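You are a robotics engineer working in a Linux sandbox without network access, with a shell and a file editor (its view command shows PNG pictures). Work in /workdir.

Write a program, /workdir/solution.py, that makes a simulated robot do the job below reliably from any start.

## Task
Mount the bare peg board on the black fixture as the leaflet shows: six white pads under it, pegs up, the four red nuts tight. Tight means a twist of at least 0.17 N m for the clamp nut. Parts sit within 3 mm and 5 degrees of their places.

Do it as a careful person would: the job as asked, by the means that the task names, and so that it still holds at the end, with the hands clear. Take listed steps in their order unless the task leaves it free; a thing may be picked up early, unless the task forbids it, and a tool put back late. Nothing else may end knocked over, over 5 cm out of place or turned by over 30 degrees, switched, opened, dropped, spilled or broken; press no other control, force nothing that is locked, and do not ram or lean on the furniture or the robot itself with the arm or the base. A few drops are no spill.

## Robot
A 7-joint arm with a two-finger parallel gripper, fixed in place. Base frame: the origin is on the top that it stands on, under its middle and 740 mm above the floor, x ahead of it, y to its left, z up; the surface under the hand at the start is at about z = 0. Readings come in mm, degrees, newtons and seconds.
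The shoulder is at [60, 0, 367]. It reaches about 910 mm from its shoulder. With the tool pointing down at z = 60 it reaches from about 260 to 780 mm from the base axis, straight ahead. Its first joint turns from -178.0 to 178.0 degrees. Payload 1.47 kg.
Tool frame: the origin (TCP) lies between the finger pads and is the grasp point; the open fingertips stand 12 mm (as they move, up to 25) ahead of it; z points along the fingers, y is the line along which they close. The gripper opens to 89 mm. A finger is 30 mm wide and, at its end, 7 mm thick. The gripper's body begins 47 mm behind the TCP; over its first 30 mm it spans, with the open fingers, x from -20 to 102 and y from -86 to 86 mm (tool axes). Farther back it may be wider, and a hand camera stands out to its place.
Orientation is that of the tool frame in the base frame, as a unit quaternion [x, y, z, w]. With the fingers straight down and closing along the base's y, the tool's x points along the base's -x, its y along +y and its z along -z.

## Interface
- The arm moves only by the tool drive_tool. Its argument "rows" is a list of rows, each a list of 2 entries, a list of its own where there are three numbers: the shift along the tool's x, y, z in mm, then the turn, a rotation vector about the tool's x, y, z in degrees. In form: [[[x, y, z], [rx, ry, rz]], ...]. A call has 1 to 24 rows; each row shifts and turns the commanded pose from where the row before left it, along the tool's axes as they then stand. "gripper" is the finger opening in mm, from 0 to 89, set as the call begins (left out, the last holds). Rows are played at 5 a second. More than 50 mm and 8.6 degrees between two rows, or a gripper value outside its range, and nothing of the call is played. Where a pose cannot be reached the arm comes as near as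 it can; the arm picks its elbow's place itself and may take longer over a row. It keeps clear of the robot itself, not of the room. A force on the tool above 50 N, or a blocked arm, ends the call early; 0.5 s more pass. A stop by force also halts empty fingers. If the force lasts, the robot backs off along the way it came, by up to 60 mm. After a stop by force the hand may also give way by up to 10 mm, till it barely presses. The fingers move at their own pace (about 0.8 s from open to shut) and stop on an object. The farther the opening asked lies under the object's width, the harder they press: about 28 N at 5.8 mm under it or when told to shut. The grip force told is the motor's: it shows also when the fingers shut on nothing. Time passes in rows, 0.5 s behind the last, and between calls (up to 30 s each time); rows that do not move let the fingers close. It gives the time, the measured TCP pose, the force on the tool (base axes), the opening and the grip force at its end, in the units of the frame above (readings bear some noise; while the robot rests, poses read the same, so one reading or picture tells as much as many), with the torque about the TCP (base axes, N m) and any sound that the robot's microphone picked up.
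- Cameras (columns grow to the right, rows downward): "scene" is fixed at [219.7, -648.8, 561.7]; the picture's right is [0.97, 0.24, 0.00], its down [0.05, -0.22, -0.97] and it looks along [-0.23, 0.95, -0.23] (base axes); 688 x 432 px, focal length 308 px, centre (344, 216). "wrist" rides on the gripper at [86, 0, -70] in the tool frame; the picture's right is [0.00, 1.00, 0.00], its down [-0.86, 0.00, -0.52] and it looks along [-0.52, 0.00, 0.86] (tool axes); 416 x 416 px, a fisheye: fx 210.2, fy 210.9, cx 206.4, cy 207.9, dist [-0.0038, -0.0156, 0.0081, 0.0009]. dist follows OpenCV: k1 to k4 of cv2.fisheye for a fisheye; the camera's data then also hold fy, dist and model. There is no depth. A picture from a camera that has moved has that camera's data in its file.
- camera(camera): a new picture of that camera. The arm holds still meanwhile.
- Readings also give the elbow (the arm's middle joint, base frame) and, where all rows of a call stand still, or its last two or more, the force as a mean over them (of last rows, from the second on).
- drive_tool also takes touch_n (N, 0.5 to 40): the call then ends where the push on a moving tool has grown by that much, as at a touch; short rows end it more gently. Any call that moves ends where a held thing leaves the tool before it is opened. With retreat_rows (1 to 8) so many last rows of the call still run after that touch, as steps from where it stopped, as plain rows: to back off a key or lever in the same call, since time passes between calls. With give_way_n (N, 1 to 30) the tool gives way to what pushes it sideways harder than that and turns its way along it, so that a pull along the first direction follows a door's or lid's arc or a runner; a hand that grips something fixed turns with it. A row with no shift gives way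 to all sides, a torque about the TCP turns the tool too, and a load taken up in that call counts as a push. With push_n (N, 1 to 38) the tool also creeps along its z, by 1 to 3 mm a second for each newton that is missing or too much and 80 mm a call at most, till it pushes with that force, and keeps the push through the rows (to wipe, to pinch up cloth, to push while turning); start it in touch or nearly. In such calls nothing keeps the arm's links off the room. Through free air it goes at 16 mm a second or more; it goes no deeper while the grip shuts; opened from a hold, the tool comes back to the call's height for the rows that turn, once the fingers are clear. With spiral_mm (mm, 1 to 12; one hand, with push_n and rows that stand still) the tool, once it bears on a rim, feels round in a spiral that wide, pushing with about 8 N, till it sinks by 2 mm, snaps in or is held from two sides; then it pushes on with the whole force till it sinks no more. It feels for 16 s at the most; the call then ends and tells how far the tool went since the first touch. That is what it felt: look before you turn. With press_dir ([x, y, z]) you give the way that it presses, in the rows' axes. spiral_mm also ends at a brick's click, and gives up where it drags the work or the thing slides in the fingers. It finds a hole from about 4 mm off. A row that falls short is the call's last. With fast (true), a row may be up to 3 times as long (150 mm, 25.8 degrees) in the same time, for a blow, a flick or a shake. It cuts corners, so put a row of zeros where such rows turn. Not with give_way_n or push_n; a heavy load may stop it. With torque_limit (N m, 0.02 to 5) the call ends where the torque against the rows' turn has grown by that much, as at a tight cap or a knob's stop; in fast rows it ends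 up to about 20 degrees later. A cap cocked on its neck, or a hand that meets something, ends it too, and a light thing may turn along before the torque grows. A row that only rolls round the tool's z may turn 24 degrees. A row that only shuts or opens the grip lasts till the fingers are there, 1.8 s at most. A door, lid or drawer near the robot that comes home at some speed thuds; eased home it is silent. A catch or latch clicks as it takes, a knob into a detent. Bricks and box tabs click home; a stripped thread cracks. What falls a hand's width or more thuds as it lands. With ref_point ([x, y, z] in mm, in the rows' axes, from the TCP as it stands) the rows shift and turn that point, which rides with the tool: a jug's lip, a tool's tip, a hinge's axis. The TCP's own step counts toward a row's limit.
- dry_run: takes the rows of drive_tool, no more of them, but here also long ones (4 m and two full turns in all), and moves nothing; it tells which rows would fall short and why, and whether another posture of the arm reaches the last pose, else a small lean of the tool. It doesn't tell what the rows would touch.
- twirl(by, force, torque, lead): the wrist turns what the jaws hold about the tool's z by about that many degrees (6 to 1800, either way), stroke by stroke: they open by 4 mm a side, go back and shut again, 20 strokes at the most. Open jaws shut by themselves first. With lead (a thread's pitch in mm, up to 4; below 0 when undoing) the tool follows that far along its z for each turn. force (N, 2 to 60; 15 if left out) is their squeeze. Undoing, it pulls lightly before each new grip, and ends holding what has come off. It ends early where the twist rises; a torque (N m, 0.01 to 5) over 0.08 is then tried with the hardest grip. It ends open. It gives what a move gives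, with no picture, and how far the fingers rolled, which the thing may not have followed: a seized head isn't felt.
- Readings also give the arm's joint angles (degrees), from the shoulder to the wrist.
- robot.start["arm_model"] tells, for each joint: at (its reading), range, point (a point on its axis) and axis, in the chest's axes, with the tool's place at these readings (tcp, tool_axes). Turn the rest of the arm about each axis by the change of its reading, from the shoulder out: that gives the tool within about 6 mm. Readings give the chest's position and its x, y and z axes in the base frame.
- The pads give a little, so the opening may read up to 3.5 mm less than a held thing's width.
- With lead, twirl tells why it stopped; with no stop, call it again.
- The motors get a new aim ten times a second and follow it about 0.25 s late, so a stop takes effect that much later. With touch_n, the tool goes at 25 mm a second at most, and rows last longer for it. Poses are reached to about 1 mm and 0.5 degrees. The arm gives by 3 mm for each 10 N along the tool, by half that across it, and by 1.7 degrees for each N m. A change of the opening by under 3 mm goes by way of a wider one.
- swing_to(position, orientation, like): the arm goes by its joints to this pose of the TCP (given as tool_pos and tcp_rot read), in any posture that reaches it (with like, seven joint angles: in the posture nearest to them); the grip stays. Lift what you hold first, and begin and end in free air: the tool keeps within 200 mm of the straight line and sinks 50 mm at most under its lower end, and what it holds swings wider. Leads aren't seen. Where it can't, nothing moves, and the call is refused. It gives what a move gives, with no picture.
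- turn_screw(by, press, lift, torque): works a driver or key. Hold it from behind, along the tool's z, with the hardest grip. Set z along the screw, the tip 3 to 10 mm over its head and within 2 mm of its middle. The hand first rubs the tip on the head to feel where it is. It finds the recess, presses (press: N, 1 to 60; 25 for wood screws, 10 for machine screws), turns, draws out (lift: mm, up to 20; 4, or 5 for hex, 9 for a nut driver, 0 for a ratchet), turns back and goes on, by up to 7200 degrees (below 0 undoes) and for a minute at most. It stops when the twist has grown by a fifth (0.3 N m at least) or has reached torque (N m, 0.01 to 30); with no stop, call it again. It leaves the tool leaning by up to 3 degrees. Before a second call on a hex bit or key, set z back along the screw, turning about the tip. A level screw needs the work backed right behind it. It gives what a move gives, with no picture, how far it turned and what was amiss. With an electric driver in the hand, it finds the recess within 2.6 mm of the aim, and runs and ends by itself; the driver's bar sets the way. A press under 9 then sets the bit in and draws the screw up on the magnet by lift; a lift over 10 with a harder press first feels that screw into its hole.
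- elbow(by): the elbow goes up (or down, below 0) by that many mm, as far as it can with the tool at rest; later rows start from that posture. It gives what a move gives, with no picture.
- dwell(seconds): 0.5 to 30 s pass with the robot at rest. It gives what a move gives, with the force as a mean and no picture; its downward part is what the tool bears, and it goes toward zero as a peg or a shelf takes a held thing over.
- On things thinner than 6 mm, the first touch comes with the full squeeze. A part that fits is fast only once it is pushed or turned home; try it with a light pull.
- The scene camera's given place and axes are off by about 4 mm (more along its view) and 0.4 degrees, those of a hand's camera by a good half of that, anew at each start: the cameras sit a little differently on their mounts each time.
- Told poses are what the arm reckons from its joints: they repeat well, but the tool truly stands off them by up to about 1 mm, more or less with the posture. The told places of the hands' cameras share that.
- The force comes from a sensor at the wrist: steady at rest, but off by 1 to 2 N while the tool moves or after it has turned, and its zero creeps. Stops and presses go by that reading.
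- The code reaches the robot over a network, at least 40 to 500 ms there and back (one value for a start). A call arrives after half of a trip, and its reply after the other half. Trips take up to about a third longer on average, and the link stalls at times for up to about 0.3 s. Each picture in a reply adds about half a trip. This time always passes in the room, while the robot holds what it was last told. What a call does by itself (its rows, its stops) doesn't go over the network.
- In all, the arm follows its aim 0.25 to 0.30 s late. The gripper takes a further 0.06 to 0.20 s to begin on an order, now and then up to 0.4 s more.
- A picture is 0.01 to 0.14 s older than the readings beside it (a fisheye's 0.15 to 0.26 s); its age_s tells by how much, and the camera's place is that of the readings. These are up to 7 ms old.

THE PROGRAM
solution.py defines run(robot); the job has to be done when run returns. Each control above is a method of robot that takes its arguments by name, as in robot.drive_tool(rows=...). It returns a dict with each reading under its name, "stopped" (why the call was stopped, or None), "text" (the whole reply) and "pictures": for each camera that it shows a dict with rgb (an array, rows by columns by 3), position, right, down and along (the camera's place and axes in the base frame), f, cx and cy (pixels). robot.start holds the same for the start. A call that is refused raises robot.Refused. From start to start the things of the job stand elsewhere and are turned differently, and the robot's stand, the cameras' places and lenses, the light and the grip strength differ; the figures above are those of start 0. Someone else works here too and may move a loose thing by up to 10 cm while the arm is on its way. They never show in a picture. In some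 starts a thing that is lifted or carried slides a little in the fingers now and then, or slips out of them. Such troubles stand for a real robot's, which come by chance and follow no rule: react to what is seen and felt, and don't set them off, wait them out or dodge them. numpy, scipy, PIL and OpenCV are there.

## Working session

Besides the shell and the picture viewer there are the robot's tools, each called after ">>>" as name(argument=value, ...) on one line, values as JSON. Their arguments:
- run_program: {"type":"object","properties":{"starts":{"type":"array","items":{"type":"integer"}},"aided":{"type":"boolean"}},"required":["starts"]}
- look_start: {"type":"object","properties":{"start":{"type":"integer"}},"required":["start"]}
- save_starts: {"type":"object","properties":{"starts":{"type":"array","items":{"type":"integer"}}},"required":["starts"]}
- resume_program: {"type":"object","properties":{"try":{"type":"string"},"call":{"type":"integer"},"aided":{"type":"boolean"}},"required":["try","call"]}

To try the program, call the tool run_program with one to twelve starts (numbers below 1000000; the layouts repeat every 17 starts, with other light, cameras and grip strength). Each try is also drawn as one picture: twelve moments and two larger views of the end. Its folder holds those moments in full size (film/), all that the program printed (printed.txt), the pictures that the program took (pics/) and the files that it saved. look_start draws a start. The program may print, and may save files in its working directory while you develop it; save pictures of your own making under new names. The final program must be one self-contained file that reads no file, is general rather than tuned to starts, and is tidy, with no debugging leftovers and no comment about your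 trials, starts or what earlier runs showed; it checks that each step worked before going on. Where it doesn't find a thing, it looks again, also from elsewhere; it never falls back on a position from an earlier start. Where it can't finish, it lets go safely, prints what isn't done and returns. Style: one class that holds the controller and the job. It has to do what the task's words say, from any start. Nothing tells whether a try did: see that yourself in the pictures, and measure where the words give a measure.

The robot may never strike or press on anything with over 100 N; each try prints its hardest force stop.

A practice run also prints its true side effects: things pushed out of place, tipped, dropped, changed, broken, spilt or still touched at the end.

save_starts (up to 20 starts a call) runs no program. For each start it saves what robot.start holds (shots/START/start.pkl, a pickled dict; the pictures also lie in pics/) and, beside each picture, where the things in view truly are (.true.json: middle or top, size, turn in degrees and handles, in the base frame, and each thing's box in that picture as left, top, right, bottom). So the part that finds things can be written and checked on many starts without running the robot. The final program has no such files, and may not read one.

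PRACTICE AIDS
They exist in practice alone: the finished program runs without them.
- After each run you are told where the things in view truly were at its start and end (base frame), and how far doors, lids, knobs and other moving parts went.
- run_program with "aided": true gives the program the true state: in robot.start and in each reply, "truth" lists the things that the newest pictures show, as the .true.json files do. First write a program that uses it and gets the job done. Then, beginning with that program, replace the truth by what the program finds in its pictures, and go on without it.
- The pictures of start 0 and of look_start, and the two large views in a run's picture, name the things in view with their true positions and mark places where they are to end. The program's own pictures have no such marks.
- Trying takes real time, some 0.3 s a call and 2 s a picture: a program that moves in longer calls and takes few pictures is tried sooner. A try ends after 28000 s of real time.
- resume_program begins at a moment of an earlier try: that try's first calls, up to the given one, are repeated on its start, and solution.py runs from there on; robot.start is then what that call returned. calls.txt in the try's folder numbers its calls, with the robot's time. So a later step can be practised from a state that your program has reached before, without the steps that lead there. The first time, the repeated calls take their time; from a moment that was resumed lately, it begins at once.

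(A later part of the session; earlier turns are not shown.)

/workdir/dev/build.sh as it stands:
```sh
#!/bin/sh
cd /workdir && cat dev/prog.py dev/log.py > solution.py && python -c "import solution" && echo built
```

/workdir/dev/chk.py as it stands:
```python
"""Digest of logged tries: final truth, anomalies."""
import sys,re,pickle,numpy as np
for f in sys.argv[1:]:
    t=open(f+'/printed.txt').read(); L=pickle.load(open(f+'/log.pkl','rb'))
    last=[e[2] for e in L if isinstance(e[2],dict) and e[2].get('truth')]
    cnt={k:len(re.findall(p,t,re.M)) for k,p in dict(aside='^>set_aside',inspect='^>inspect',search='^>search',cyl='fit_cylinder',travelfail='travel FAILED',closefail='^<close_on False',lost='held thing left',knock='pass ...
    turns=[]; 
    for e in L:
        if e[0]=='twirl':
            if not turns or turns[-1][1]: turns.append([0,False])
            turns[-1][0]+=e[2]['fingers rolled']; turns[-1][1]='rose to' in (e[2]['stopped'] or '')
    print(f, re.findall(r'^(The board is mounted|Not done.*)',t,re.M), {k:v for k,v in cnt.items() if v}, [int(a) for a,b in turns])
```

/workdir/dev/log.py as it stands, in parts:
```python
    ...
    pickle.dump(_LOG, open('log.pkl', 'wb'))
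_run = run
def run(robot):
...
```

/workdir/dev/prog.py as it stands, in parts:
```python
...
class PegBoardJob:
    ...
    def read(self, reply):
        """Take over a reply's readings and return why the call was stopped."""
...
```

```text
............................................................................................................................................................................................................................................................................................................................................................................................................................................................................................................................................................................................................................................................................................................................................................................................................................................................................................................................................................................................................................................................................................................................................................................................................................................................................................................................................................................................................................................................................................................................................................

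start 48: the program ran to its end; ended at 1108 s after 431 calls; force stops 0; side effects: none; picture: runs/030_start48/film.png
truly, at the start (base frame, mm): spacer pad middle [428.0, 147.0, 7.0], turned -152.0 degrees; spacer pad middle [329.0, 186.0, 7.0], turned 13.0 degrees; spacer pad middle [569.0, -9.0, 7.0], turned -50.0 degrees; spacer pad middle [388.0, -163.0, 7.0], turned -66.0 degrees; spacer pad middle [227.0, -60.0, 7.0], turned -172.0 degrees; spacer pad middle [311.0, -4.0, 7.0], turned 84.0 degrees; bare peg board middle [689.0, -279.0, 47.0], turned -45.0 degrees; clamp nut middle [525.0, 36.0, 8.0], turned 95.0 degrees; clamp nut middle [340.0, -111.0, 8.0], turned 75.0 degrees; clamp nut middle [778.0, -178.0, 8.0], turned -179.0 degrees; clamp nut middle [348.0, -47.0, 8.0], turned 146.0 degrees; fixture leaflet middle [710.0, 79.0, 133.0], turned -44.0 degrees; four-stud bridge middle [251.0, 223.0, 12.0], turned -45.0 degrees; brown led block middle [166.0, 138.0, 13.0], turned -45.0 degrees
truly, at the end (base frame, mm): spacer pad middle [594.0, -104.0, 19.0], turned 135.0 degrees; spacer pad middle [396.0, -65.0, 19.0], turned -46.0 degrees; spacer pad middle [476.0, 15.0, 19.0], turned -45.0 degrees; spacer pad middle [476.0, -65.0, 19.0], turned -45.0 degrees; spacer pad middle [515.0, -184.0, 19.0], turned -165.0 degrees; spacer pad middle [515.0, -104.0, 19.0], turned 75.0 degrees; bare peg board middle [495.0, -83.0, 26.0], turned -45.0 degrees; clamp nut middle [515.0, -184.0, 34.0], turned 106.0 degrees; clamp nut middle [396.0, -65.0, 34.0], turned 157.0 degrees; clamp nut middle [475.0, 14.0, 34.0], turned -77.0 degrees; clamp nut middle [594.0, -105.0, 34.0], turned -116.0 degrees; fixture leaflet middle [710.0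, 79.0, 133.0], turned -44.0 degrees; four-stud bridge middle [251.0, 223.0, 12.0], turned -45.0 degrees; brown led block middle [166.0, 138.0, 13.0], turned -45.0 degrees
74.7, 14.2, 66.5] w=0.0 g=17.0 F=[0.5, 0.2, 0.2] j=[16, 23, -11, 140, 14, 18, 46] stopped in row 13: the force on the tool changed by as much as was asked; the commanded po  
    #424 drive 5 {'gripper': 89} t=1100.2 p=[475.0, 14.2, 66.9] w=88.7 g=0.0 F=[0.2, 0.1, 0.0] j=[16, 23, -11, 140, 14, 18, 46]   
    #425 drive 4  t=1101.8 p=[474.0, 14.6, 101.5] w=88.7 g=0.1 F=[0.2, 0.1, -0.2] j=[18, 17, -15, 141, 11, 23, 48]   
<nut_is_down True 
>recheck_board
    #427 drive 8 {'gripper': 89} t=1104.3 p=[423.5, -68.6, 132.5] w=88.7 g=0.2 F=[0.5, 0.0, 0.0] j=[6, 2, -16, 158, 3, 10, -2]   
    #429 camera
<locate_board True board [494.9 -82.4  25.9] [-45.1   0.3  -0.3] 0.90
<recheck_board view 
<fit_plate plate [494.3 -84.5  12. ] 134.96 mount [ 0.1 -0.8 -3.2] [1. 3. 1.] 
<board_sits True 
The board is mounted and its four nuts are tight.
>leave
    #431 drive 4 {'gripper': 89} t=1108.0 p=[494.7, -83.4, 200.3] w=88.7 g=0.1 F=[-0.2, -0.1, 0.1] j=[5, 6, -16, 133, 3, 41, -2]   
real seconds 1485
.............................................................................................................................................................................................................................................................................................................................................................................................................................................................................................................................................................................................................................................................................................................................................................................................................................................................................................................................................................................................................................................................................................................................................................................................................................................................................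...............................................................................................................................................................................................................................................................................

start 40: the program ran to its end; ended at 1057 s after 398 calls; force stops 0; side effects: none; picture: runs/030_start40/film.png
truly, at the start (base frame, mm): spacer pad middle [259.0, -140.0, 7.0], turned 152.0 degrees; spacer pad middle [354.0, 74.0, 7.0], turned 173.0 degrees; spacer pad middle [228.0, 136.0, 7.0], turned -49.0 degrees; spacer pad middle [323.0, -188.0, 7.0], turned -16.0 degrees; spacer pad middle [370.0, -9.0, 7.0], turned 18.0 degrees; spacer pad middle [266.0, 13.0, 7.0], turned -47.0 degrees; bare peg board middle [654.0, -315.0, 47.0], turned -45.0 degrees; clamp nut middle [520.0, -9.0, 8.0], turned 13.0 degrees; clamp nut middle [608.0, -76.0, 8.0], turned 123.0 degrees; clamp nut middle [560.0, -222.0, 8.0], turned 69.0 degrees; clamp nut middle [371.0, -254.0, 8.0], turned 55.0 degrees; fixture leaflet middle [675.0, 69.0, 133.0], turned -45.0 degrees; four-stud bridge middle [216.0, 187.0, 12.0], turned -45.0 degrees; black resistor block middle [240.0, 290.0, 12.0], turned -45.0 degrees; three-stud bridge middle [166.0, 216.0, 12.0], turned -45.0 degrees; brown led block middle [131.0, 103.0, 13.0], turned -45.0 degrees
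truly, at the end (base frame, mm): spacer pad middle [361.0, -101.0, 19.0], turned -165.0 degrees; spacer pad middle [479.0, -140.0, 19.0], turned 135.0 degrees; spacer pad middle [439.0, -22.0, 19.0], turned -105.0 degrees; spacer pad middle [440.0, -101.0, 19.0], turned 15.0 degrees; spacer pad middle [480.0, -219.0, 19.0], turned 15.0 degrees; spacer pad middle [559.0, -140.0, 19.0], turned -45.0 degrees; bare peg board middle [459.0, -120.0, 26.0], turned -45.0 degrees; clamp nut middle [440.0, -21.0, 34.0], turned 71.0 degrees; clamp nut middle [559.0, -140.0, 34.0], turned -157.0 degrees; clamp nut middle [479.0, -219.0, 34.0], turned 167.0 degrees; clamp nut middle [361.0, -100.0, 34.0], turned 168.0 degrees; fixture leaflet middle [675.0, 69.0, 133.0], turned -45.0 degrees; four-stud bridge middle [216.0, 187.0, 12.0], turned -45.0 degrees; brown led block middle [131.0, 103.0, 13.0], turned -45.0 degrees
, 67.0] w=0.0 g=17.9 F=[0.2, -0.1, 0.0] j=[8, 20, -9, 146, 12, 15, 30] stopped in row 13: the force on the tool changed by as much as was asked; the commanded po  
    #391 drive 5 {'gripper': 89} t=1049.4 p=[439.7, -21.6, 66.5] w=88.7 g=0.2 F=[0.0, 0.0, 0.1] j=[8, 20, -9, 146, 12, 15, 30]   
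    #392 drive 4  t=1051.0 p=[439.1, -20.9, 102.1] w=88.7 g=0.1 F=[-0.1, 0.1, -0.1] j=[11, 12, -13, 148, 8, 21, 34]   
<nut_is_down True 
>recheck_board
    #394 drive 6 {'gripper': 89} t=1053.2 p=[389.1, -99.4, 132.3] w=88.7 g=0.1 F=[-0.3, -0.3, 0.2] j=[3, -2, -21, 163, -4, 9, 4]   
    #396 camera
<locate_board True board [ 458.9 -120.2   26.6] [-45.   -0.    0.4] 0.98
<recheck_board view 
<fit_plate plate [ 459.3 -120.9   12. ] 134.37 mount [-0.1 -0.6 -1.2] [ 1. -1.  1.] 
<board_sits True 
The board is mounted and its four nuts are tight.
>leave
    #398 drive 4 {'gripper': 89} t=1056.7 p=[459.1, -119.9, 200.2] w=88.7 g=0.0 F=[0.2, -0.1, 0.0] j=[4, 2, -20, 138, 1, 40, -1]   
real seconds 1404
............................................................................................................................................................................................................................................................................................................................................................................................................................................................................................................................................................................................................................................................................................................................................................................................................................................................................................................................................................................................................................................................................................................................................................................................................................................................................................................................................................................................................................................................................................................................................................

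start 36: the program ran to its end; ended at 1070 s after 397 calls; force stops 0; side effects: none; picture: runs/030_start36/film.png
truly, at the start (base frame, mm): spacer pad middle [286.0, 156.0, 7.0], turned -124.0 degrees; spacer pad middle [325.0, 61.0, 7.0], turned 0.0 degrees; spacer pad middle [275.0, 217.0, 7.0], turned 125.0 degrees; spacer pad middle [209.0, 322.0, 7.0], turned 37.0 degrees; spacer pad middle [500.0, 163.0, 7.0], turned 40.0 degrees; spacer pad middle [138.0, 460.0, 7.0], turned 32.0 degrees; bare peg board middle [685.0, 290.0, 47.0], turned 0.0 degrees; clamp nut middle [278.0, 372.0, 8.0], turned -175.0 degrees; clamp nut middle [90.0, 302.0, 8.0], turned -179.0 degrees; clamp nut middle [587.0, 251.0, 8.0], turned 50.0 degrees; clamp nut middle [577.0, 320.0, 8.0], turned 89.0 degrees; fixture leaflet middle [465.0, 573.0, 133.0], turned 1.0 degrees
truly, at the end (base frame, mm): spacer pad middle [438.0, 290.0, 19.0], turned -120.0 degrees; spacer pad middle [494.0, 346.0, 19.0], turned -1.0 degrees; spacer pad middle [494.0, 234.0, 19.0], turned 120.0 degrees; spacer pad middle [382.0, 290.0, 19.0], turned 0.0 degrees; spacer pad middle [326.0, 234.0, 19.0], turned 60.0 degrees; spacer pad middle [326.0, 346.0, 19.0], turned -1.0 degrees; bare peg board middle [410.0, 290.0, 26.0], turned 0.0 degrees; clamp nut middle [494.0, 234.0, 34.0], turned -46.0 degrees; clamp nut middle [326.0, 346.0, 34.0], turned -142.0 degrees; clamp nut middle [326.0, 234.0, 34.0], turned 146.0 degrees; clamp nut middle [494.0, 346.0, 34.0], turned -173.0 degrees; fixture leaflet middle [465.0, 573.0, 133.0], turned 1.0 degrees; four-stud bridge middle [20.0, 335.0, 12.0], turned 0.0 degrees; brown led block middle [20.0, 215.0, 13.0], turned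 0.0 degrees
3.7, 233.6, 67.0] w=0.0 g=18.3 F=[-0.4, -0.5, 0.3] j=[31, 32, -3, 123, 4, 26, 49] stopped in row 13: the force on the tool changed by as much as was asked; the commanded po  
    #390 drive 5 {'gripper': 89} t=1061.5 p=[493.9, 234.0, 67.1] w=88.7 g=0.1 F=[-0.4, 0.0, 0.4] j=[31, 32, -3, 123, 4, 25, 49]   
    #391 drive 4  t=1063.0 p=[493.2, 233.6, 101.8] w=88.7 g=0.0 F=[-0.4, 0.1, 0.1] j=[32, 26, -3, 124, 3, 30, 49]   
<nut_is_down True 
>recheck_board
    #393 drive 11 {'gripper': 89} t=1066.2 p=[354.5, 244.0, 131.9] w=88.7 g=0.1 F=[-0.4, -0.1, 0.1] j=[29, 4, 10, 156, -3, 10, 2]   
    #395 camera
<locate_board True board [409.5 290.4  25.8] [ 0.1  0.1 -0.2] 0.93
<recheck_board view 
<fit_plate plate [408.5 288.9  12. ] 0.10 mount [-0.1  1.6  5.3] [-1.  1.  1.] 
<board_sits True 
The board is mounted and its four nuts are tight.
>leave
    #397 drive 4 {'gripper': 89} t=1069.7 p=[409.5, 290.6, 200.7] w=88.7 g=0.1 F=[-0.4, 0.3, -0.1] j=[29, 8, 11, 130, -2, 42, 2]   
real seconds 1494
............................................................................................................................................................................................................................................................................................................................................................................................................................................................................................................................................................................................................................................................................................................................................................................................................................................................................................................................................................................................................................................................................................................................................................................................................................................................................................................................................................................................................................................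................................................................................................................

start 37: the program ran to its end; ended at 1089 s after 414 calls; force stops 0; side effects: none; picture: runs/030_start37/film.png
truly, at the start (base frame, mm): spacer pad middle [245.0, 177.0, 7.0], turned 24.0 degrees; spacer pad middle [254.0, 422.0, 7.0], turned -4.0 degrees; spacer pad middle [424.0, 139.0, 7.0], turned 91.0 degrees; spacer pad middle [262.0, 274.0, 7.0], turned 40.0 degrees; spacer pad middle [123.0, 230.0, 7.0], turned -161.0 degrees; spacer pad middle [255.0, 365.0, 7.0], turned -158.0 degrees; bare peg board middle [685.0, 290.0, 47.0], turned 0.0 degrees; clamp nut middle [338.0, 174.0, 8.0], turned -78.0 degrees; clamp nut middle [544.0, 277.0, 8.0], turned 126.0 degrees; clamp nut middle [185.0, 222.0, 8.0], turned 117.0 degrees; clamp nut middle [604.0, 314.0, 8.0], turned -112.0 degrees; fixture leaflet middle [550.0, 539.0, 133.0], turned -1.0 degrees; four-stud bridge middle [20.0, 335.0, 12.0], turned 0.0 degrees; brown led block middle [20.0, 215.0, 13.0], turned 0.0 degrees
truly, at the end (base frame, mm): spacer pad middle [382.0, 290.0, 19.0], turned 0.0 degrees; spacer pad middle [326.0, 234.0, 19.0], turned -60.0 degrees; spacer pad middle [438.0, 290.0, 19.0], turned 120.0 degrees; spacer pad middle [494.0, 346.0, 19.0], turned 60.0 degrees; spacer pad middle [494.0, 234.0, 19.0], turned -180.0 degrees; spacer pad middle [326.0, 346.0, 19.0], turned -121.0 degrees; bare peg board middle [410.0, 291.0, 26.0], turned 0.0 degrees; clamp nut middle [326.0, 234.0, 34.0], turned -48.0 degrees; clamp nut middle [326.0, 346.0, 34.0], turned -131.0 degrees; clamp nut middle [494.0, 346.0, 34.0], turned 164.0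 degrees; clamp nut middle [494.0, 234.0, 34.0], turned 163.0 degrees; fixture leaflet middle [550.0, 539.0, 133.0], turned -1.0 degrees; four-stud bridge middle [20.0, 335.0, 12.0], turned 0.0 degrees; brown led block middle [20.0, 215.0, 13.0], turned 0.0 degrees
4.6, 233.6, 67.0] w=0.0 g=20.1 F=[0.1, -0.2, 0.3] j=[24, 32, 4, 122, -4, 26, 24] stopped in row 13: the force on the tool changed by as much as was asked; the commanded po  
    #407 drive 5 {'gripper': 89} t=1081.5 p=[494.6, 233.2, 66.8] w=88.9 g=0.1 F=[0.1, 0.1, -0.1] j=[24, 32, 4, 122, -4, 26, 24]   
    #408 drive 4  t=1083.1 p=[494.9, 232.6, 102.2] w=88.9 g=0.1 F=[0.0, -0.2, -0.1] j=[24, 26, 4, 123, -3, 30, 23]   
<nut_is_down True 
>recheck_board
    #410 drive 7 {'gripper': 89} t=1085.4 p=[354.9, 245.0, 131.2] w=88.9 g=0.0 F=[0.2, -0.4, -0.4] j=[25, 4, 14, 156, -6, 10, 4]   
    #412 camera
<locate_board True board [410.2 291.   25.9] [-0.2 -0.   0. ] 0.86
<recheck_board view 
<fit_plate plate [410.7 289.6  12. ] -0.03 mount [ 3.2 -2.   1. ] [ 1. -3. -0.] 
<board_sits True 
The board is mounted and its four nuts are tight.
>leave
    #414 drive 4 {'gripper': 89} t=1089.0 p=[410.8, 289.6, 199.9] w=88.9 g=0.0 F=[-0.2, 0.0, -0.1] j=[25, 8, 15, 130, -3, 42, 2]   
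real seconds 1453
............................................................................................................................................................................................................................................................................................................................................................................................................................................................................................................................................................................................................................................................................................................................................................................................................................................................................................................................................................................................................................................................................................................................................................................................................................................................................................................................................................................................................................................................................................................................................................
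```

```bash
cd /workdir; python - <<'E'
s=open('dev/log.py').read(); s=s[:s.index('_run = run')]; open('dev/log.py','w').write(s)
E
python dev/chk.py runs/030_* | cut -c1-230; grep "twirl" runs/030_start37/printed.txt | grep "rose to" | cut -c1-130; cat > solution.py <<'E'
import numpy as np
def run(robot):
    def nut():
        o = robot.camera(camera='scene'); p = np.array(robot.start['tool_pos'][:2])
        return [(t['yaw'], t['centre']) for t in o['truth'] if 'nut' in t['name'] and np.hypot(*(t['centre'][:2] - p)) < 10]
    print(nut())
    o = robot.drive_tool(rows=[[[0,0,0],[0,0,0]]]*6, gripper=0); m0 = o['moment'][2]
    for k in range(14):
        o = robot.drive_tool(rows=[[[0,0,0],[0,0,0.5]]] + [[[0,0,0],[0,0,0]]]*2)
        print(0.5*(k+1), 'twist %.2f' % (o['moment'][2]-m0), 'w', o['width'], nut())
        if abs(o['moment'][2]-m0) > 0.3: break
    robot.drive_tool(rows=[[[0,0,0],[0,0,0]]]*4, gripper=40)
E
```

```text
runs/030_start34 ['The board is mounted'] {'aside': 1, 'inspect': 1, 'search': 1, 'unwind': 1, 'grips': 1} [2167, 2145, 2145, 2167]
runs/030_start36 ['The board is mounted'] {'aside': 1, 'inspect': 2, 'closefail': 1, 'spiral': 2, 'unwind': 1, 'grips': 1} [2160, 2154, 2181, 2160]
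runs/030_start37 ['The board is mounted'] {'aside': 2, 'inspect': 3, 'search': 1, 'spiral': 3, 'unwind': 1, 'grips': 1} [2158, 2165, 2159, 2153]
runs/030_start38 ['The board is mounted'] {'aside': 3, 'inspect': 3, 'spiral': 2, 'slideNone': 1, 'grips': 1} [2155, 2168, 2168, 2161]
runs/030_start39 ['The board is mounted'] {'inspect': 2, 'travelfail': 1, 'spiral': 3, 'unwind': 2, 'grips': 1} [2168, 2155, 2155, 2217]
runs/030_start40 ['The board is mounted'] {'aside': 2, 'inspect': 2, 'spiral': 1, 'unwind': 1, 'grips': 1} [2221, 2167, 2166, 2167]
runs/030_start42 ['The board is mounted'] {'search': 2, 'spiral': 2, 'unwind': 1, 'grips': 1} [2166, 2166, 2166, 2166]
runs/030_start43 ['The board is mounted'] {'aside': 3, 'inspect': 4, 'search': 1, 'spiral': 1, 'unwind': 1, 'grips': 1} [2173, 2166, 2154, 2154]
runs/030_start44 ['The board is mounted'] {'aside': 5, 'inspect': 6, 'cyl': 1, 'spiral': 4, 'slideNone': 2, 'grips': 1} [2153, 2159, 2231, 2153]
runs/030_start47 ['The board is mounted'] {'aside': 2, 'inspect': 3, 'spiral': 4, 'unwind': 3, 'slideNone': 1, 'grips': 1} [2167, 2164, 2160, 2160]
runs/030_start48 ['The board is mounted'] {'aside': 3, 'inspect': 3, 'search': 1, 'spiral': 3, 'grips': 1} [2174, 2168, 2259, 2174]
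runs/030_start50 ['The board is mounted'] {'aside': 2, 'inspect': 2, 'search': 1, 'spiral': 6, 'unwind': 1, 'grips': 1} [2167, 2167, 2145, 2155]
    #240 twirl 0 {'by': 200, 'force': 15, 'torque': 0.25, 'lead': 1.0} t=492.5 p=[493.9, 345.3, 58.5] w=37.4 g=0.1 F=[-0.6, -0.2, 
    #285 twirl 0 {'by': 200, 'force': 15, 'torque': 0.25, 'lead': 1.0} t=673.6 p=[326.6, 233.4, 57.7] w=36.4 g=0.1 F=[-0.4, 0.0, 0
    #348 twirl 0 {'by': 200, 'force': 15, 'torque': 0.25, 'lead': 1.0} t=882.0 p=[326.2, 345.4, 58.6] w=37.4 g=0.0 F=[-0.9, -0.1, 
    #401 twirl 0 {'by': 200, 'force': 15, 'torque': 0.25, 'lead': 1.0} t=1068.7 p=[494.9, 233.3, 58.6] w=37.4 g=0.1 F=[-0.5, 0.0, 
```

```bash
cd /workdir; ls; cat solution.py | head -80; wc -l dev/prog.py
```

```text
dev
pics
runs
shots
solution.py
start0
import numpy as np
def run(robot):
    def nut():
        o = robot.camera(camera='scene'); p = np.array(robot.start['tool_pos'][:2])
        return [(t['yaw'], t['centre']) for t in o['truth'] if 'nut' in t['name'] and np.hypot(*(t['centre'][:2] - p)) < 10]
    print(nut())
    o = robot.drive_tool(rows=[[[0,0,0],[0,0,0]]]*6, gripper=0); m0 = o['moment'][2]
    for k in range(14):
        o = robot.drive_tool(rows=[[[0,0,0],[0,0,0.5]]] + [[[0,0,0],[0,0,0]]]*2)
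        print(0.5*(k+1), 'twist %.2f' % (o['moment'][2]-m0), 'w', o['width'], nut())
        if abs(o['moment'][2]-m0) > 0.3: break
    robot.drive_tool(rows=[[[0,0,0],[0,0,0]]]*4, gripper=40)
1353 dev/prog.py
```

>>> resume_program(try="030_start37", call=240, aided=true)

```text
start 37: the program ran to its end; ended at 507 s after 15 calls; force stops 0; side effects: none; picture: runs/031_start37/film.png
truly, at the start (base frame, mm): spacer pad middle [245.0, 177.0, 7.0], turned 24.0 degrees; spacer pad middle [254.0, 422.0, 7.0], turned -4.0 degrees; spacer pad middle [424.0, 139.0, 7.0], turned 91.0 degrees; spacer pad middle [262.0, 274.0, 7.0], turned 40.0 degrees; spacer pad middle [123.0, 230.0, 7.0], turned -161.0 degrees; spacer pad middle [255.0, 365.0, 7.0], turned -158.0 degrees; bare peg board middle [685.0, 290.0, 47.0], turned 0.0 degrees; clamp nut middle [338.0, 174.0, 8.0], turned -78.0 degrees; clamp nut middle [544.0, 277.0, 8.0], turned 126.0 degrees; clamp nut middle [185.0, 222.0, 8.0], turned 117.0 degrees; clamp nut middle [604.0, 314.0, 8.0], turned -112.0 degrees; fixture leaflet middle [550.0, 539.0, 133.0], turned -1.0 degrees; four-stud bridge middle [20.0, 335.0, 12.0], turned 0.0 degrees; brown led block middle [20.0, 215.0, 13.0], turned 0.0 degrees
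truly, at the end (base frame, mm): spacer pad middle [382.0, 290.0, 19.0], turned 0.0 degrees; spacer pad middle [326.0, 234.0, 19.0], turned -60.0 degrees; spacer pad middle [438.0, 290.0, 19.0], turned 120.0 degrees; spacer pad middle [494.0, 346.0, 19.0], turned 60.0 degrees; spacer pad middle [494.0, 234.0, 19.0], turned -180.0 degrees; spacer pad middle [326.0, 346.0, 19.0], turned -121.0 degrees; bare peg board middle [410.0, 291.0, 26.0], turned 0.0 degrees; clamp nut middle [338.0, 174.0, 8.0], turned -78.0 degrees; clamp nut middle [544.0, 277.0, 8.0], turned 126.0 degrees; clamp nut middle [494.0, 346.0, 34.0], turned 163.0 degrees; clamp nut middle [604.0, 314.0, 8.0], turned -112.0 degrees; fixture leaflet middle [550.0, 539.0, 133.0], turned -1.0 degrees
[(164.0, [494.0, 346.0, 34.0])]
0.5 twist 0.11 w 23.1 [(164.0, [494.0, 346.0, 34.0])]
1.0 twist 0.19 w 23.1 [(164.0, [494.0, 346.0, 34.0])]
1.5 twist 0.15 w 23.1 [(164.0, [494.0, 346.0, 34.0])]
2.0 twist 0.27 w 23.1 [(163.0, [494.0, 346.0, 34.0])]
2.5 twist 0.23 w 23.1 [(163.0, [494.0, 346.0, 34.0])]
3.0 twist 0.31 w 23.1 [(163.0, [494.0, 346.0, 34.0])]
```

```bash
cd /workdir; cp dev/prog.py solution.py; sed -n 1,460p solution.py
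```

```text
"""Mount the peg board on its fixture: two middle pads, four corner pads, the board, four tight nuts.

Lengths are in mm and angles in degrees. A stance is (x, y, z, heading, lean, roll) of the TCP: the heading
is the side on which the hand camera stands, and a positive lean points the fingers toward that side.
"""
from contextlib import suppress
from itertools import product
from types import SimpleNamespace as Record

import cv2
import numpy as np
from scipy.ndimage import gaussian_filter1d
from scipy.optimize import least_squares, minimize
from scipy.spatial.transform import Rotation

# The kit. Heights are above the table, places are in the plate's frame.
PLATE, BLOCK, BOARD = (236, 176, 12), (118, 88, 45), (223, 167)
PINS, PIN_TOP = [(28, 0), (-28, 0)], 23.3
STUDS, STUD_TOP = [(84, 56), (-84, -56), (-84, 56), (84, -56)], 38.7
THREAD_PITCH, NUT_TORQUE, STROKE = 1.0, 0.25, 200
FACE_ON_BLOCK, FACE_SEATED, BOARD_GRIP = 47.5, 26.0, 38.0

# The small parts: their sizes, how they are gripped, and how they go on to their posts.
PAD = Record(name="pad", radius=18, height=14, bulk=(16.6, 12), hole=15.2, grip=31.0, square=31.5, tip_height=2.0,
             seat=PLATE[2], slack=6, twist=0, headings=np.arange(30, 390, 60))
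NUT = Record(name="nut", radius=12.5, height=16, bulk=(12.3, 16), hole=16.7, grip=23.4, square=26.5, tip_height=5.5,
             seat=32.5, slack=3.5, twist=STROKE / 2, headings=np.arange(0, 360, 10))

# The robot.
SHOULDER = np.array([60.0, 0.0, 367.0])
CAMERA = np.array([86.0, 0.0, -70.0])
SIGHT = np.array([-0.174, 0.0, 0.985])
WIDE, HIGH = 89, 345
LEANS = np.arange(-40, 53)
STILL = [[0, 0, 0], [0, 0, 0]]
UP = np.array([0.0, 0.0, 1.0])

# The chart of unknown obstacles: its cell size, its half width and the heights of its layers.
CELL, EXTENT, LAYERS = 4, 640, np.arange(26, 300, 17)


def wrap(angle, period=360):
    return (angle + period / 2) % period - period / 2


def length(vectors):
    return np.linalg.norm(vectors, axis=-1)


def unit(vectors):
    return vectors / (length(vectors)[..., None] + 1e-9)


def near(first, second):
    """Whether two sightings are of the same part."""
    return length(first[:2] - second[:2]) < 20


def turn(vector):
    return cv2.Rodrigues(np.radians(np.array(vector, float)))[0]


def spin(angle):
    return turn(UP * angle)


def circle(count):
    angles = (np.arange(count) + 0.5) * 2 * np.pi / count
    return np.stack([np.cos(angles), np.sin(angles), 0 * angles], -1)


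def grid(centre, axes, half, step):
    """Points on a rectangle spanned by the first two axes."""
    x, y = np.meshgrid(*[np.arange(-h, h + step / 2, step) for h in half])
    return centre + x[..., None] * axes[:, 0] + y[..., None] * axes[:, 1]


def outline(size, step, gap):
    """Points along a rectangle's sides, with their outward normals."""
    points, normals = [], []
    for side in range(4):
        out, along, _ = spin(90 * side).T
        half = size[1 - side % 2] / 2 - gap
        points += [out * size[side % 2] / 2 + along * s for s in np.arange(-half, half + 1, step)]
        normals += [out] * (len(points) - len(normals))
    return np.array(points), np.array(normals)


def axes_of(stance):
    return Rotation.from_euler("ZYX", stance[..., 3:] * [1, -1, 1], degrees=True).as_matrix() * [1, -1, -1]


def stance_of(position, axes):
    return np.r_[position, Rotation.from_matrix(axes * [1, -1, -1]).as_euler("ZYX", degrees=True) * [1, -1, 1]]


def azimuth(point):
    return np.degrees(np.arctan2(point[..., 1] - SHOULDER[1], point[..., 0] - SHOULDER[0]))


def shifted(stance, shift):
    return stance + np.concatenate([shift, np.zeros_like(shift)], -1)


def backed(stance, distance):
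    return shifted(stance, -distance * axes_of(stance)[..., 2])


def between(start, goal, pace):
    """Stances from start to goal that keep the wrist from winding round."""
    first, last = (np.r_[s[:3], wrap(s[3] - azimuth(s)), s[4:]] for s in (start, goal))
    count = max(1, int(np.ceil(length(last[:3] - first[:3]) / pace)))
    while True:
        stances = np.linspace(first, last, count + 1)
        stances[:, 3] += azimuth(stances)
        if length(wrap(np.diff(stances[:, 3:], axis=0))).max() < 7:
            return stances[1:]
        count += 1


def strain(stances):
    """How far the last joint is turned at each stance, counted heavier near its stop; infinite out of reach."""
    axes = axes_of(stances)
    pointing = axes[..., 2]
    flange = stances[..., :3] - 247 * pointing - SHOULDER
    offset = radial = unit(flange * [1, 1, 0])
    for _ in range(3):
        wrist = flange - 76 * offset
        span = length(wrist)
        at_wrist = np.arccos(np.clip((span ** 2 + 351 ** 2 - 298 ** 2) / (2 * 351 * span), -1, 1))
        slope = (np.arcsin(wrist[..., 2] / span) - at_wrist - np.radians(12.75))[..., None]
        forearm = np.cos(slope) * unit(wrist * [1, 1, 0]) + np.sin(slope) * UP
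        offset = unit(forearm - pointing * np.sum(forearm * pointing, -1, keepdims=True))
        offset = offset * np.sign(np.sum(offset * radial, -1, keepdims=True))
    roll = np.degrees(np.arccos(np.clip(np.sum(offset * axes[..., 0], -1), -1, 1)))
    return np.where((span > 155) & (span < 638) & (roll < 170), roll + 20 * np.maximum(roll - 158, 0), np.inf)


def righting(axis):
    """The lean that brings a held part's axis (in the tool frame) nearest to upright, and the tilt that is left."""
    rise = axis[..., :1] * np.sin(np.radians(LEANS)) - axis[..., 2:] * np.cos(np.radians(LEANS))
    return LEANS[rise.argmax(-1)], np.degrees(np.arccos(np.clip(rise.max(-1), -1, 1)))


def fingertip(width):
    """How far the fingertips stand ahead of the TCP at this opening."""
    return np.interp(width, [0, 15, 31, 40, 50, 60, 70, 89], [24.2, 25.2, 24.7, 24.1, 22.7, 21.1, 18.6, 12])


def hand_balls(width):
    """Balls (x, y, z, radius) in the tool frame that cover the hand, with a small margin."""
    tip, half = fingertip(width), width / 2
    side = [(x, half + y, tip - z, 2.5) for x, y, z in product(range(-14, 15, 7), (1, 6), (1, 10, 20))]
    side += [(x, half + 8, tip - 32, 10) for x in (-7, 7)]
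    side += [(0, half + 16, tip - 45, 16), (0, half + 28, -58, 17), (0, 50, -80, 17), (0, 24, -69, 25),
             (0, 18, -105, 40), (0, 10, -140, 42)]
    middle = [(0, 0, -69, 25), (0, 0, -180, 48), (0, 0, -220, 48), (0, 0, -270, 58), (-38, 0, -107, 29),
              (88, 0, -76, 26), (60, 0, -105, 14)]
    return np.vstack([side, np.array(side) * [1, -1, 1, 1], middle])


def solid(centre, yaw, size, bottom, top, corner=0):
    """An upright prism over a rectangle with rounded corners."""
    return Record(centre=np.array(centre[:2], float), axes=spin(yaw)[:2, :2], corner=corner,
                  half=np.array(size[:2]) / 2 - corner, bottom=bottom, top=top)


def post(centre, radius, bottom, top):
    return solid(centre, 0, (2 * radius, 2 * radius), bottom, top, radius)


def distance(points, solids):
    """Distance from each point to the nearest solid, negative inside."""
    nearest = np.full(points.shape[:-1], np.inf)
    for body in solids:
        over = np.abs((points[..., :2] - body.centre) @ body.axes) - body.half
        side = length(np.maximum(over, 0)) + np.minimum(over.max(-1), 0) - body.corner
        rise = np.maximum(points[..., 2] - body.top, body.bottom - points[..., 2])
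        gap = np.hypot(np.maximum(side, 0), np.maximum(rise, 0)) + np.minimum(np.maximum(side, rise), 0)
        nearest = np.minimum(nearest, gap)
    return nearest


def in_sight(eye, points, solids, margin):
    """Whether the lines from the points to the eye pass the solids."""
    steps = np.minimum(np.geomspace(3, 300, 18), length(eye - points)[..., None])
    rays = points[..., None, :] + steps[..., None] * unit(eye - points)[..., None, :]
    return distance(rays, solids).min(-1) > margin


def project(view, points):
    picture, local = view.picture, (points - view.eye) @ view.axes
    radius = length(local[..., :2]) + 1e-9
    angle = np.arctan2(radius, local[..., 2])
    if picture.get("model") == "fisheye":
        angle = np.minimum(angle, 1.5)
        scale = angle * np.polyval([*picture["dist"][::-1], 1], angle ** 2) / radius
    else:
        scale = np.tan(np.minimum(angle, 1.5)) / radius
    focal = [picture["f"], picture.get("fy", picture["f"])]
    return local[..., :2] * scale[..., None] * focal + [picture["cx"], picture["cy"]]


def sample(image, pixels, mode=cv2.INTER_LINEAR):
    shape = pixels.shape[:-1]
    table = pixels.astype(np.float32).reshape(shape[0] if len(shape) > 1 else 1, -1, 2)
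    return cv2.remap(np.asarray(image, np.float32), table, None, mode).reshape(shape + image.shape[2:])


def ring_mean(image, inner, outer, step):
    """Mean of an image over a ring (or a disc) round each of its points."""
    reach = step * (outer // step + 1)
    radius = length(grid(0, np.eye(3), (reach, reach), step))
    kernel = np.clip((outer - radius) / step + 0.5, 0, 1)
    if inner:
        kernel *= np.clip((radius - inner) / step + 0.5, 0, 1)
    return cv2.filter2D(image, -1, np.float32(kernel / kernel.sum()), borderType=cv2.BORDER_CONSTANT)


def peak(image):
    return np.unravel_index(image.argmax(), image.shape)


def dark_rectangles(view, size, centre, half, step):
    """Evenly dark tops of this size with brighter surroundings, as (score, centre, yaw), best first."""
    def box_mean(image, box, shift=(0, 0)):
        kernel = tuple(int(side / step) | 1 for side in box)
        weight = cv2.blur(valid, kernel)
        mean = np.where(weight > 0.4, cv2.blur(image * valid, kernel) / np.maximum(weight, 0.4), np.nan)
        return np.roll(mean, [-round(s / step) for s in shift], (1, 0))

    long, short, top = size
    found = []
    for yaw in range(0, 180, 5):
        points = grid(np.r_[centre[:2], top], spin(yaw), (half, half), step)
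        pixels = project(view, points)
        light, valid = np.log(sample(view.grey, pixels) + 8), sample(view.valid, pixels)
        inside, squares = (box_mean(light ** power, (long - 16, short - 16)) for power in (1, 2))
        sides = [box_mean(light, (20, short), (sign * (long / 2 + 22), 0)) for sign in (-1, 1)]
        sides += [box_mean(light, (long, 20), (0, sign * (short / 2 + 22))) for sign in (-1, 1)]
        contrast = np.nan_to_num(np.array(sides) - inside, nan=0.3)
        spread = np.sqrt(np.maximum(squares - inside ** 2, 0))
        score = np.nan_to_num((contrast.min(0) + contrast.mean(0)) / 2 - 1.5 * spread, nan=-9)
        for _ in range(4):
            best = peak(score)
            found.append((score[best], points[best], yaw))
            score[length(points - points[best]) < short] = -9
    distinct = []
    for entry in sorted(found, key=lambda entry: -entry[0]):
        if all(length(entry[1] - other[1]) > short for other in distinct):
            distinct.append(entry)
    return distinct[:4]


def dark_edges(view, points, normals, reach):
    """Where a dark thing ends near these points of its outline: pixels, directions, and which are sound."""
    pixels = project(view, points)
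    along = unit(project(view, points + np.cross(UP, normals)) - pixels)
    across = along[:, ::-1] * [1, -1]
    across *= np.sign(np.sum((project(view, points + normals) - pixels) * across, 1, keepdims=True))
    steps = np.arange(-reach, reach + 0.1, 0.25)
    strips = (pixels[:, None, None] + steps[:, None, None] * across[:, None, None]
              + np.arange(-2, 3)[:, None] * along[:, None, None])
    profile = sample(view.grey, strips, cv2.INTER_CUBIC).mean(2)
    valid = sample(view.valid, strips).min(2) > 0.9
    slope = 4 * gaussian_filter1d(profile, 2.5, axis=1, order=1)
    strength = valid * slope / (np.maximum(profile, 0) + 10)
    row, last = np.arange(len(points)), len(steps) - 1
    at = np.clip(strength.argmax(1), 1, last - 1)
    for _ in range(8):
        at = np.clip(at - 1 + np.argmax([slope[row, at + k] for k in (-1, 0, 1)], 0), 1, last - 1)
    before, top, after = (slope[row, at + k] for k in (-1, 0, 1))
    offset = steps[at] + 0.25 * np.clip((before - after) / np.minimum(2 * (before - 2 * top + after), -1e-6), -1, 1)
    sound = (strength[row, at] > 0.08) & (at > 1) & (at < last - 1)
    sound &= valid[row, np.minimum(at + 6, last)] & valid[row, np.maximum(at - 6, 0)]
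    return pixels + offset[:, None] * across, across, sound


def dark_hole(view, centre, axes, reach):
    """The middle of a part's bore near centre, in the plane of the first two axes, and its contrast."""
    points = grid(centre, axes, (reach + 8, reach + 8), 0.25)
    red = sample(view.rgb[..., 0], project(view, points))
    rim = ring_mean(red, 4.8, 7, 0.25)
    contrast = np.where(length(points - centre) > reach, -1, (rim - ring_mean(red, 0, 2.8, 0.25)) / (rim + 5))
    return points[peak(contrast)], contrast.max()


def hexagon(view, centre):
    """The direction in which a pad's flats face, and how clearly it shows."""
    normals = circle(360)
    step = max(1.0, 0.8 * length(view.eye - centre) / view.picture["f"])
    points = (centre + normals[:, None, None] * (PAD.grip / 2 + np.array([-step, step]))[:, None, None]
              + np.cross(UP, normals)[:, None, None] * np.linspace(-7, 7, 9)[:, None])
    pixels = project(view, points)
    light, pale = (-np.diff(sample(image, pixels).mean(2))[:, 0] for image in (np.log(view.grey + 8), view.pale))
    sixfold = np.mean((np.abs(light) + 3 * pale) * (normals[:, 0] + 1j * normals[:, 1]) ** 6)
    return np.degrees(np.angle(sixfold)) / 6, abs(sixfold)


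def shows_boss(view, centre):
    """Whether a pad shows the shaded wall of its boss round its bore, as it does with the right side up."""
    toward = circle(36)[circle(36) @ unit((view.eye - centre) * [1, 1, 0]) > 0.5]
    points = centre + toward[:, None] * np.arange(5.5, 14, 0.5)[:, None]
    light = np.log(sample(view.grey, project(view, points), cv2.INTER_CUBIC) + 8).mean(0)
    return ((light[:-8] + light[8:]) / 2 - light[4:-4]).max() > 0.025


def colour_of(view, kind):
    """The pixels that have the colour of this kind of part."""
    if kind is NUT:
        return (view.red > 0.33) & (view.pale < 0.02) & (view.pale > 0.1 - 1.1 * view.red)
    lit = (view.grey > 0.4 * view.level) & (cv2.dilate(view.grey, np.ones((15, 15))) > 0.66 * view.level)
    return lit & (view.pale > 0.055) & (view.pale < 0.19) & (np.abs(view.red + 0.03) < 0.08)


def blobs(view, mask, points, radius):
    """Those of the points (a grid of 2 mm) at which the mask shows a lone blob of this size, best first."""
    cover = sample(mask, project(view, points))
    around = ring_mean(cover, radius + 14, radius + 20, 2)
    score = ring_mean(cover, 0, radius + 5, 2) - 0.5 * around
    tops = (score >= cv2.dilate(score, np.ones((11, 11)))) & (score > 0.25)
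    tops &= (ring_mean(cover, 0, radius, 2) > 0.45) & (around < 0.3)
    return points[tops][np.argsort(-score[tops])]


def silhouette(view, middle, axis, bulk):
    """The outline of a cylinder in a view, in eighths of a pixel."""
    across = unit(np.cross(axis, view.eye - middle))
    ring = circle(16)[:, :2] @ [across, np.cross(axis, across)] * bulk[0]
    ends = np.vstack([ring + axis * bulk[1] / 2, ring - axis * bulk[1] / 2])
    return cv2.convexHull(np.int32(8 * project(view, middle + ends)))


def fit_cylinder(views, votes, guess, bulk):
    """The middle and axis of the cylinder whose outlines gather the most votes, and how well it stands out."""
    def pose(state):
        return guess + state[:3], turn([*(6 * state[3:]), 0])[:, 2]

    def masks(state, growth=0):
        size = np.add(bulk, (growth, 2 * growth))
        outlines = [silhouette(view, *pose(state), size) - 8 * corner for view, corner in zip(views, corners)]
        return np.array([cv2.fillConvexPoly(np.zeros((110, 110), np.float32), line, 1, shift=3) for line in outlines])

    corners = [np.int32(project(view, guess)) - 55 for view in views]
    patches = np.array([cv2.getRectSubPix(vote, (110, 110), (corner + 54.5).tolist())
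                        for vote, corner in zip(votes, corners)])
    starts = [np.r_[0, 0, 0, tilt * direction[:2]] for tilt, count in ((7, 3), (15, 5)) for direction in circle(count)]
    best = min((minimize(lambda state: -np.vdot(masks(state), patches), start, method="Nelder-Mead", options=dict(
        initial_simplex=start + 5 * np.vstack([np.zeros(5), np.eye(5)]), xatol=0.2, fatol=1, maxfev=300))
        for start in starts), key=lambda fit: fit.fun).x
    inside, halo = masks(best), masks(best, 12) - masks(best, 4)
    return *pose(best), np.vdot(inside, patches) / (inside.sum() + 1) - 3.5 * halo[patches > 0].sum() / (halo.sum() + 1)


def board_marks():
    """Points of the clear board that catch the light: the rims of its holes, its pegs and its edge."""
    holes = grid(0, np.eye(3), (84, 56), 28).reshape(-1, 1, 3)
    octagon = np.array([spin(angle) @ [10, y, 0] for angle in range(0, 360, 45) for y in (-2.6, 0, 2.6)])
    pegs = grid(2.5 * UP, np.eye(3), (98, 70), 28).reshape(-1, 1, 3)
    edge = outline(np.array(BOARD) - 2, 2, 6)[0] - UP
    return np.vstack([(holes + octagon).reshape(-1, 3), (pegs + circle(4)).reshape(-1, 3), edge])


MARKS = board_marks()


def match_board(view, centre, axes, reach):
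    """Slide the board's pattern over one plane: (score, centre, axes) of the best place."""
    pattern = np.zeros((121, 161), np.float32)
    np.add.at(pattern, tuple(np.round(MARKS[:, 1::-1] / 1.5 + [60, 80]).astype(int).T), 1 / len(MARKS))
    points = grid(centre, axes, (120 + reach, 90 + reach), 1.5)
    glints = sample(view.glints, project(view, points))
    score = cv2.matchTemplate(glints, cv2.GaussianBlur(pattern, (0, 0), 0.8), cv2.TM_CCORR)
    row, column = peak(score)
    return score.max(), points[row + 60, column + 80], axes


def fit_board(view, centre, axes):
    """Refine the board's pose in all six ways."""
    def pose(change):
        change = change * [1, 1, 2, 1, 1, 0.6]
        return centre + change[:3], turn(change[3:]) @ axes

    def cost(change):
        middle, frame = pose(change)
        return -sample(glints, project(view, MARKS @ frame.T + middle), cv2.INTER_CUBIC).mean()

    best = np.zeros(6)
    for blur in (2.0, 0.7):
        glints = cv2.GaussianBlur(view.glints, (0, 0), blur)
        simplex = best + blur * np.vstack([np.zeros(6), np.eye(6)])
        best = minimize(cost, best, method="Nelder-Mead",
                        options=dict(initial_simplex=simplex, xatol=0.03, fatol=1e-4, maxfev=600)).x
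    middle, frame = pose(best)
    return Record(centre=middle, axes=frame, score=-cost(best))


def yaw_of(axes):
    return np.degrees(np.arctan2(axes[1, 0], axes[0, 0]))


class PegBoardJob:
    """The arm's controller, what it knows of the table, and the steps of the leaflet."""

    def __init__(self, robot):
        self.robot = robot
        self.held = self.astray = None
        self.mount, self.knocks = np.zeros(6), 0
        self.tint = self.plate = self.board = self.block = None
        self.cells = self.walls = self.clutter = self.unseen = None
        self.views, self.loose, self.traces, self.misses, self.decoys, self.inverted = [], [], [], [], [], []
        self.pads, self.nuts = [], []
        self.read(robot.start)

    def run(self):
        steps = {"finding the kit": self.survey, "the six pads": self.mount_pads, "the board": self.mount_board,
                 "the four nuts": self.mount_nuts, "the last check": self.check_result}
        try:
            for name, step in list(steps.items()):
                step()
                del steps[name]
            print("The board is mounted and its four nuts are tight.")
        except (RuntimeError, self.robot.Refused) as trouble:
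            print(f"Not done: {', '.join(steps)} ({trouble}).")
        self.leave()

    # Moving

    def read(self, reply):
        """Take over a reply's readings and return why the call was stopped."""
        self.reply, self.width = reply, reply["width"]
        self.position = np.array(reply["tool_pos"], float)
        self.axes = Rotation.from_quat(reply["tcp_rot"]).as_matrix()
        self.stance = self.command = stance_of(self.position, self.axes)
        if self.held and ("held thing left" in (reply["stopped"] or "") or self.width < self.held.grip - 5):
            self.held, self.astray = None, Record(point=self.position, axis=UP)
        if "passed its limit" in (reply["stopped"] or ""):
            self.knocks += 1
            if self.knocks == 3:
                raise RuntimeError("the hand keeps meeting something unseen")
        return reply["stopped"]

    def rows(self, stances):
        rows, position, axes = [], self.command[:3], axes_of(self.command)
        for stance in stances:
            ahead = axes_of(stance)
            rows.append([((stance[:3] - position) @ axes).tolist(),
                         Rotation.from_matrix(axes.T @ ahead).as_rotvec(degrees=True).tolist()])
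            position, axes = stance[:3], ahead
        return rows

    def follow(self, corners, pace, **options):
        """Drive through the corners at pace mm a row, pausing at each; tell whether the arm arrived.

        Each call lands a little off at random, so the commanded stance is tracked apart from the readings.
        """
        stances = []
        for start, goal in zip([self.command, *corners], corners):
            if np.abs(goal - start).max() > 0.01:
                stances += [*between(start, goal, pace), goal]
```

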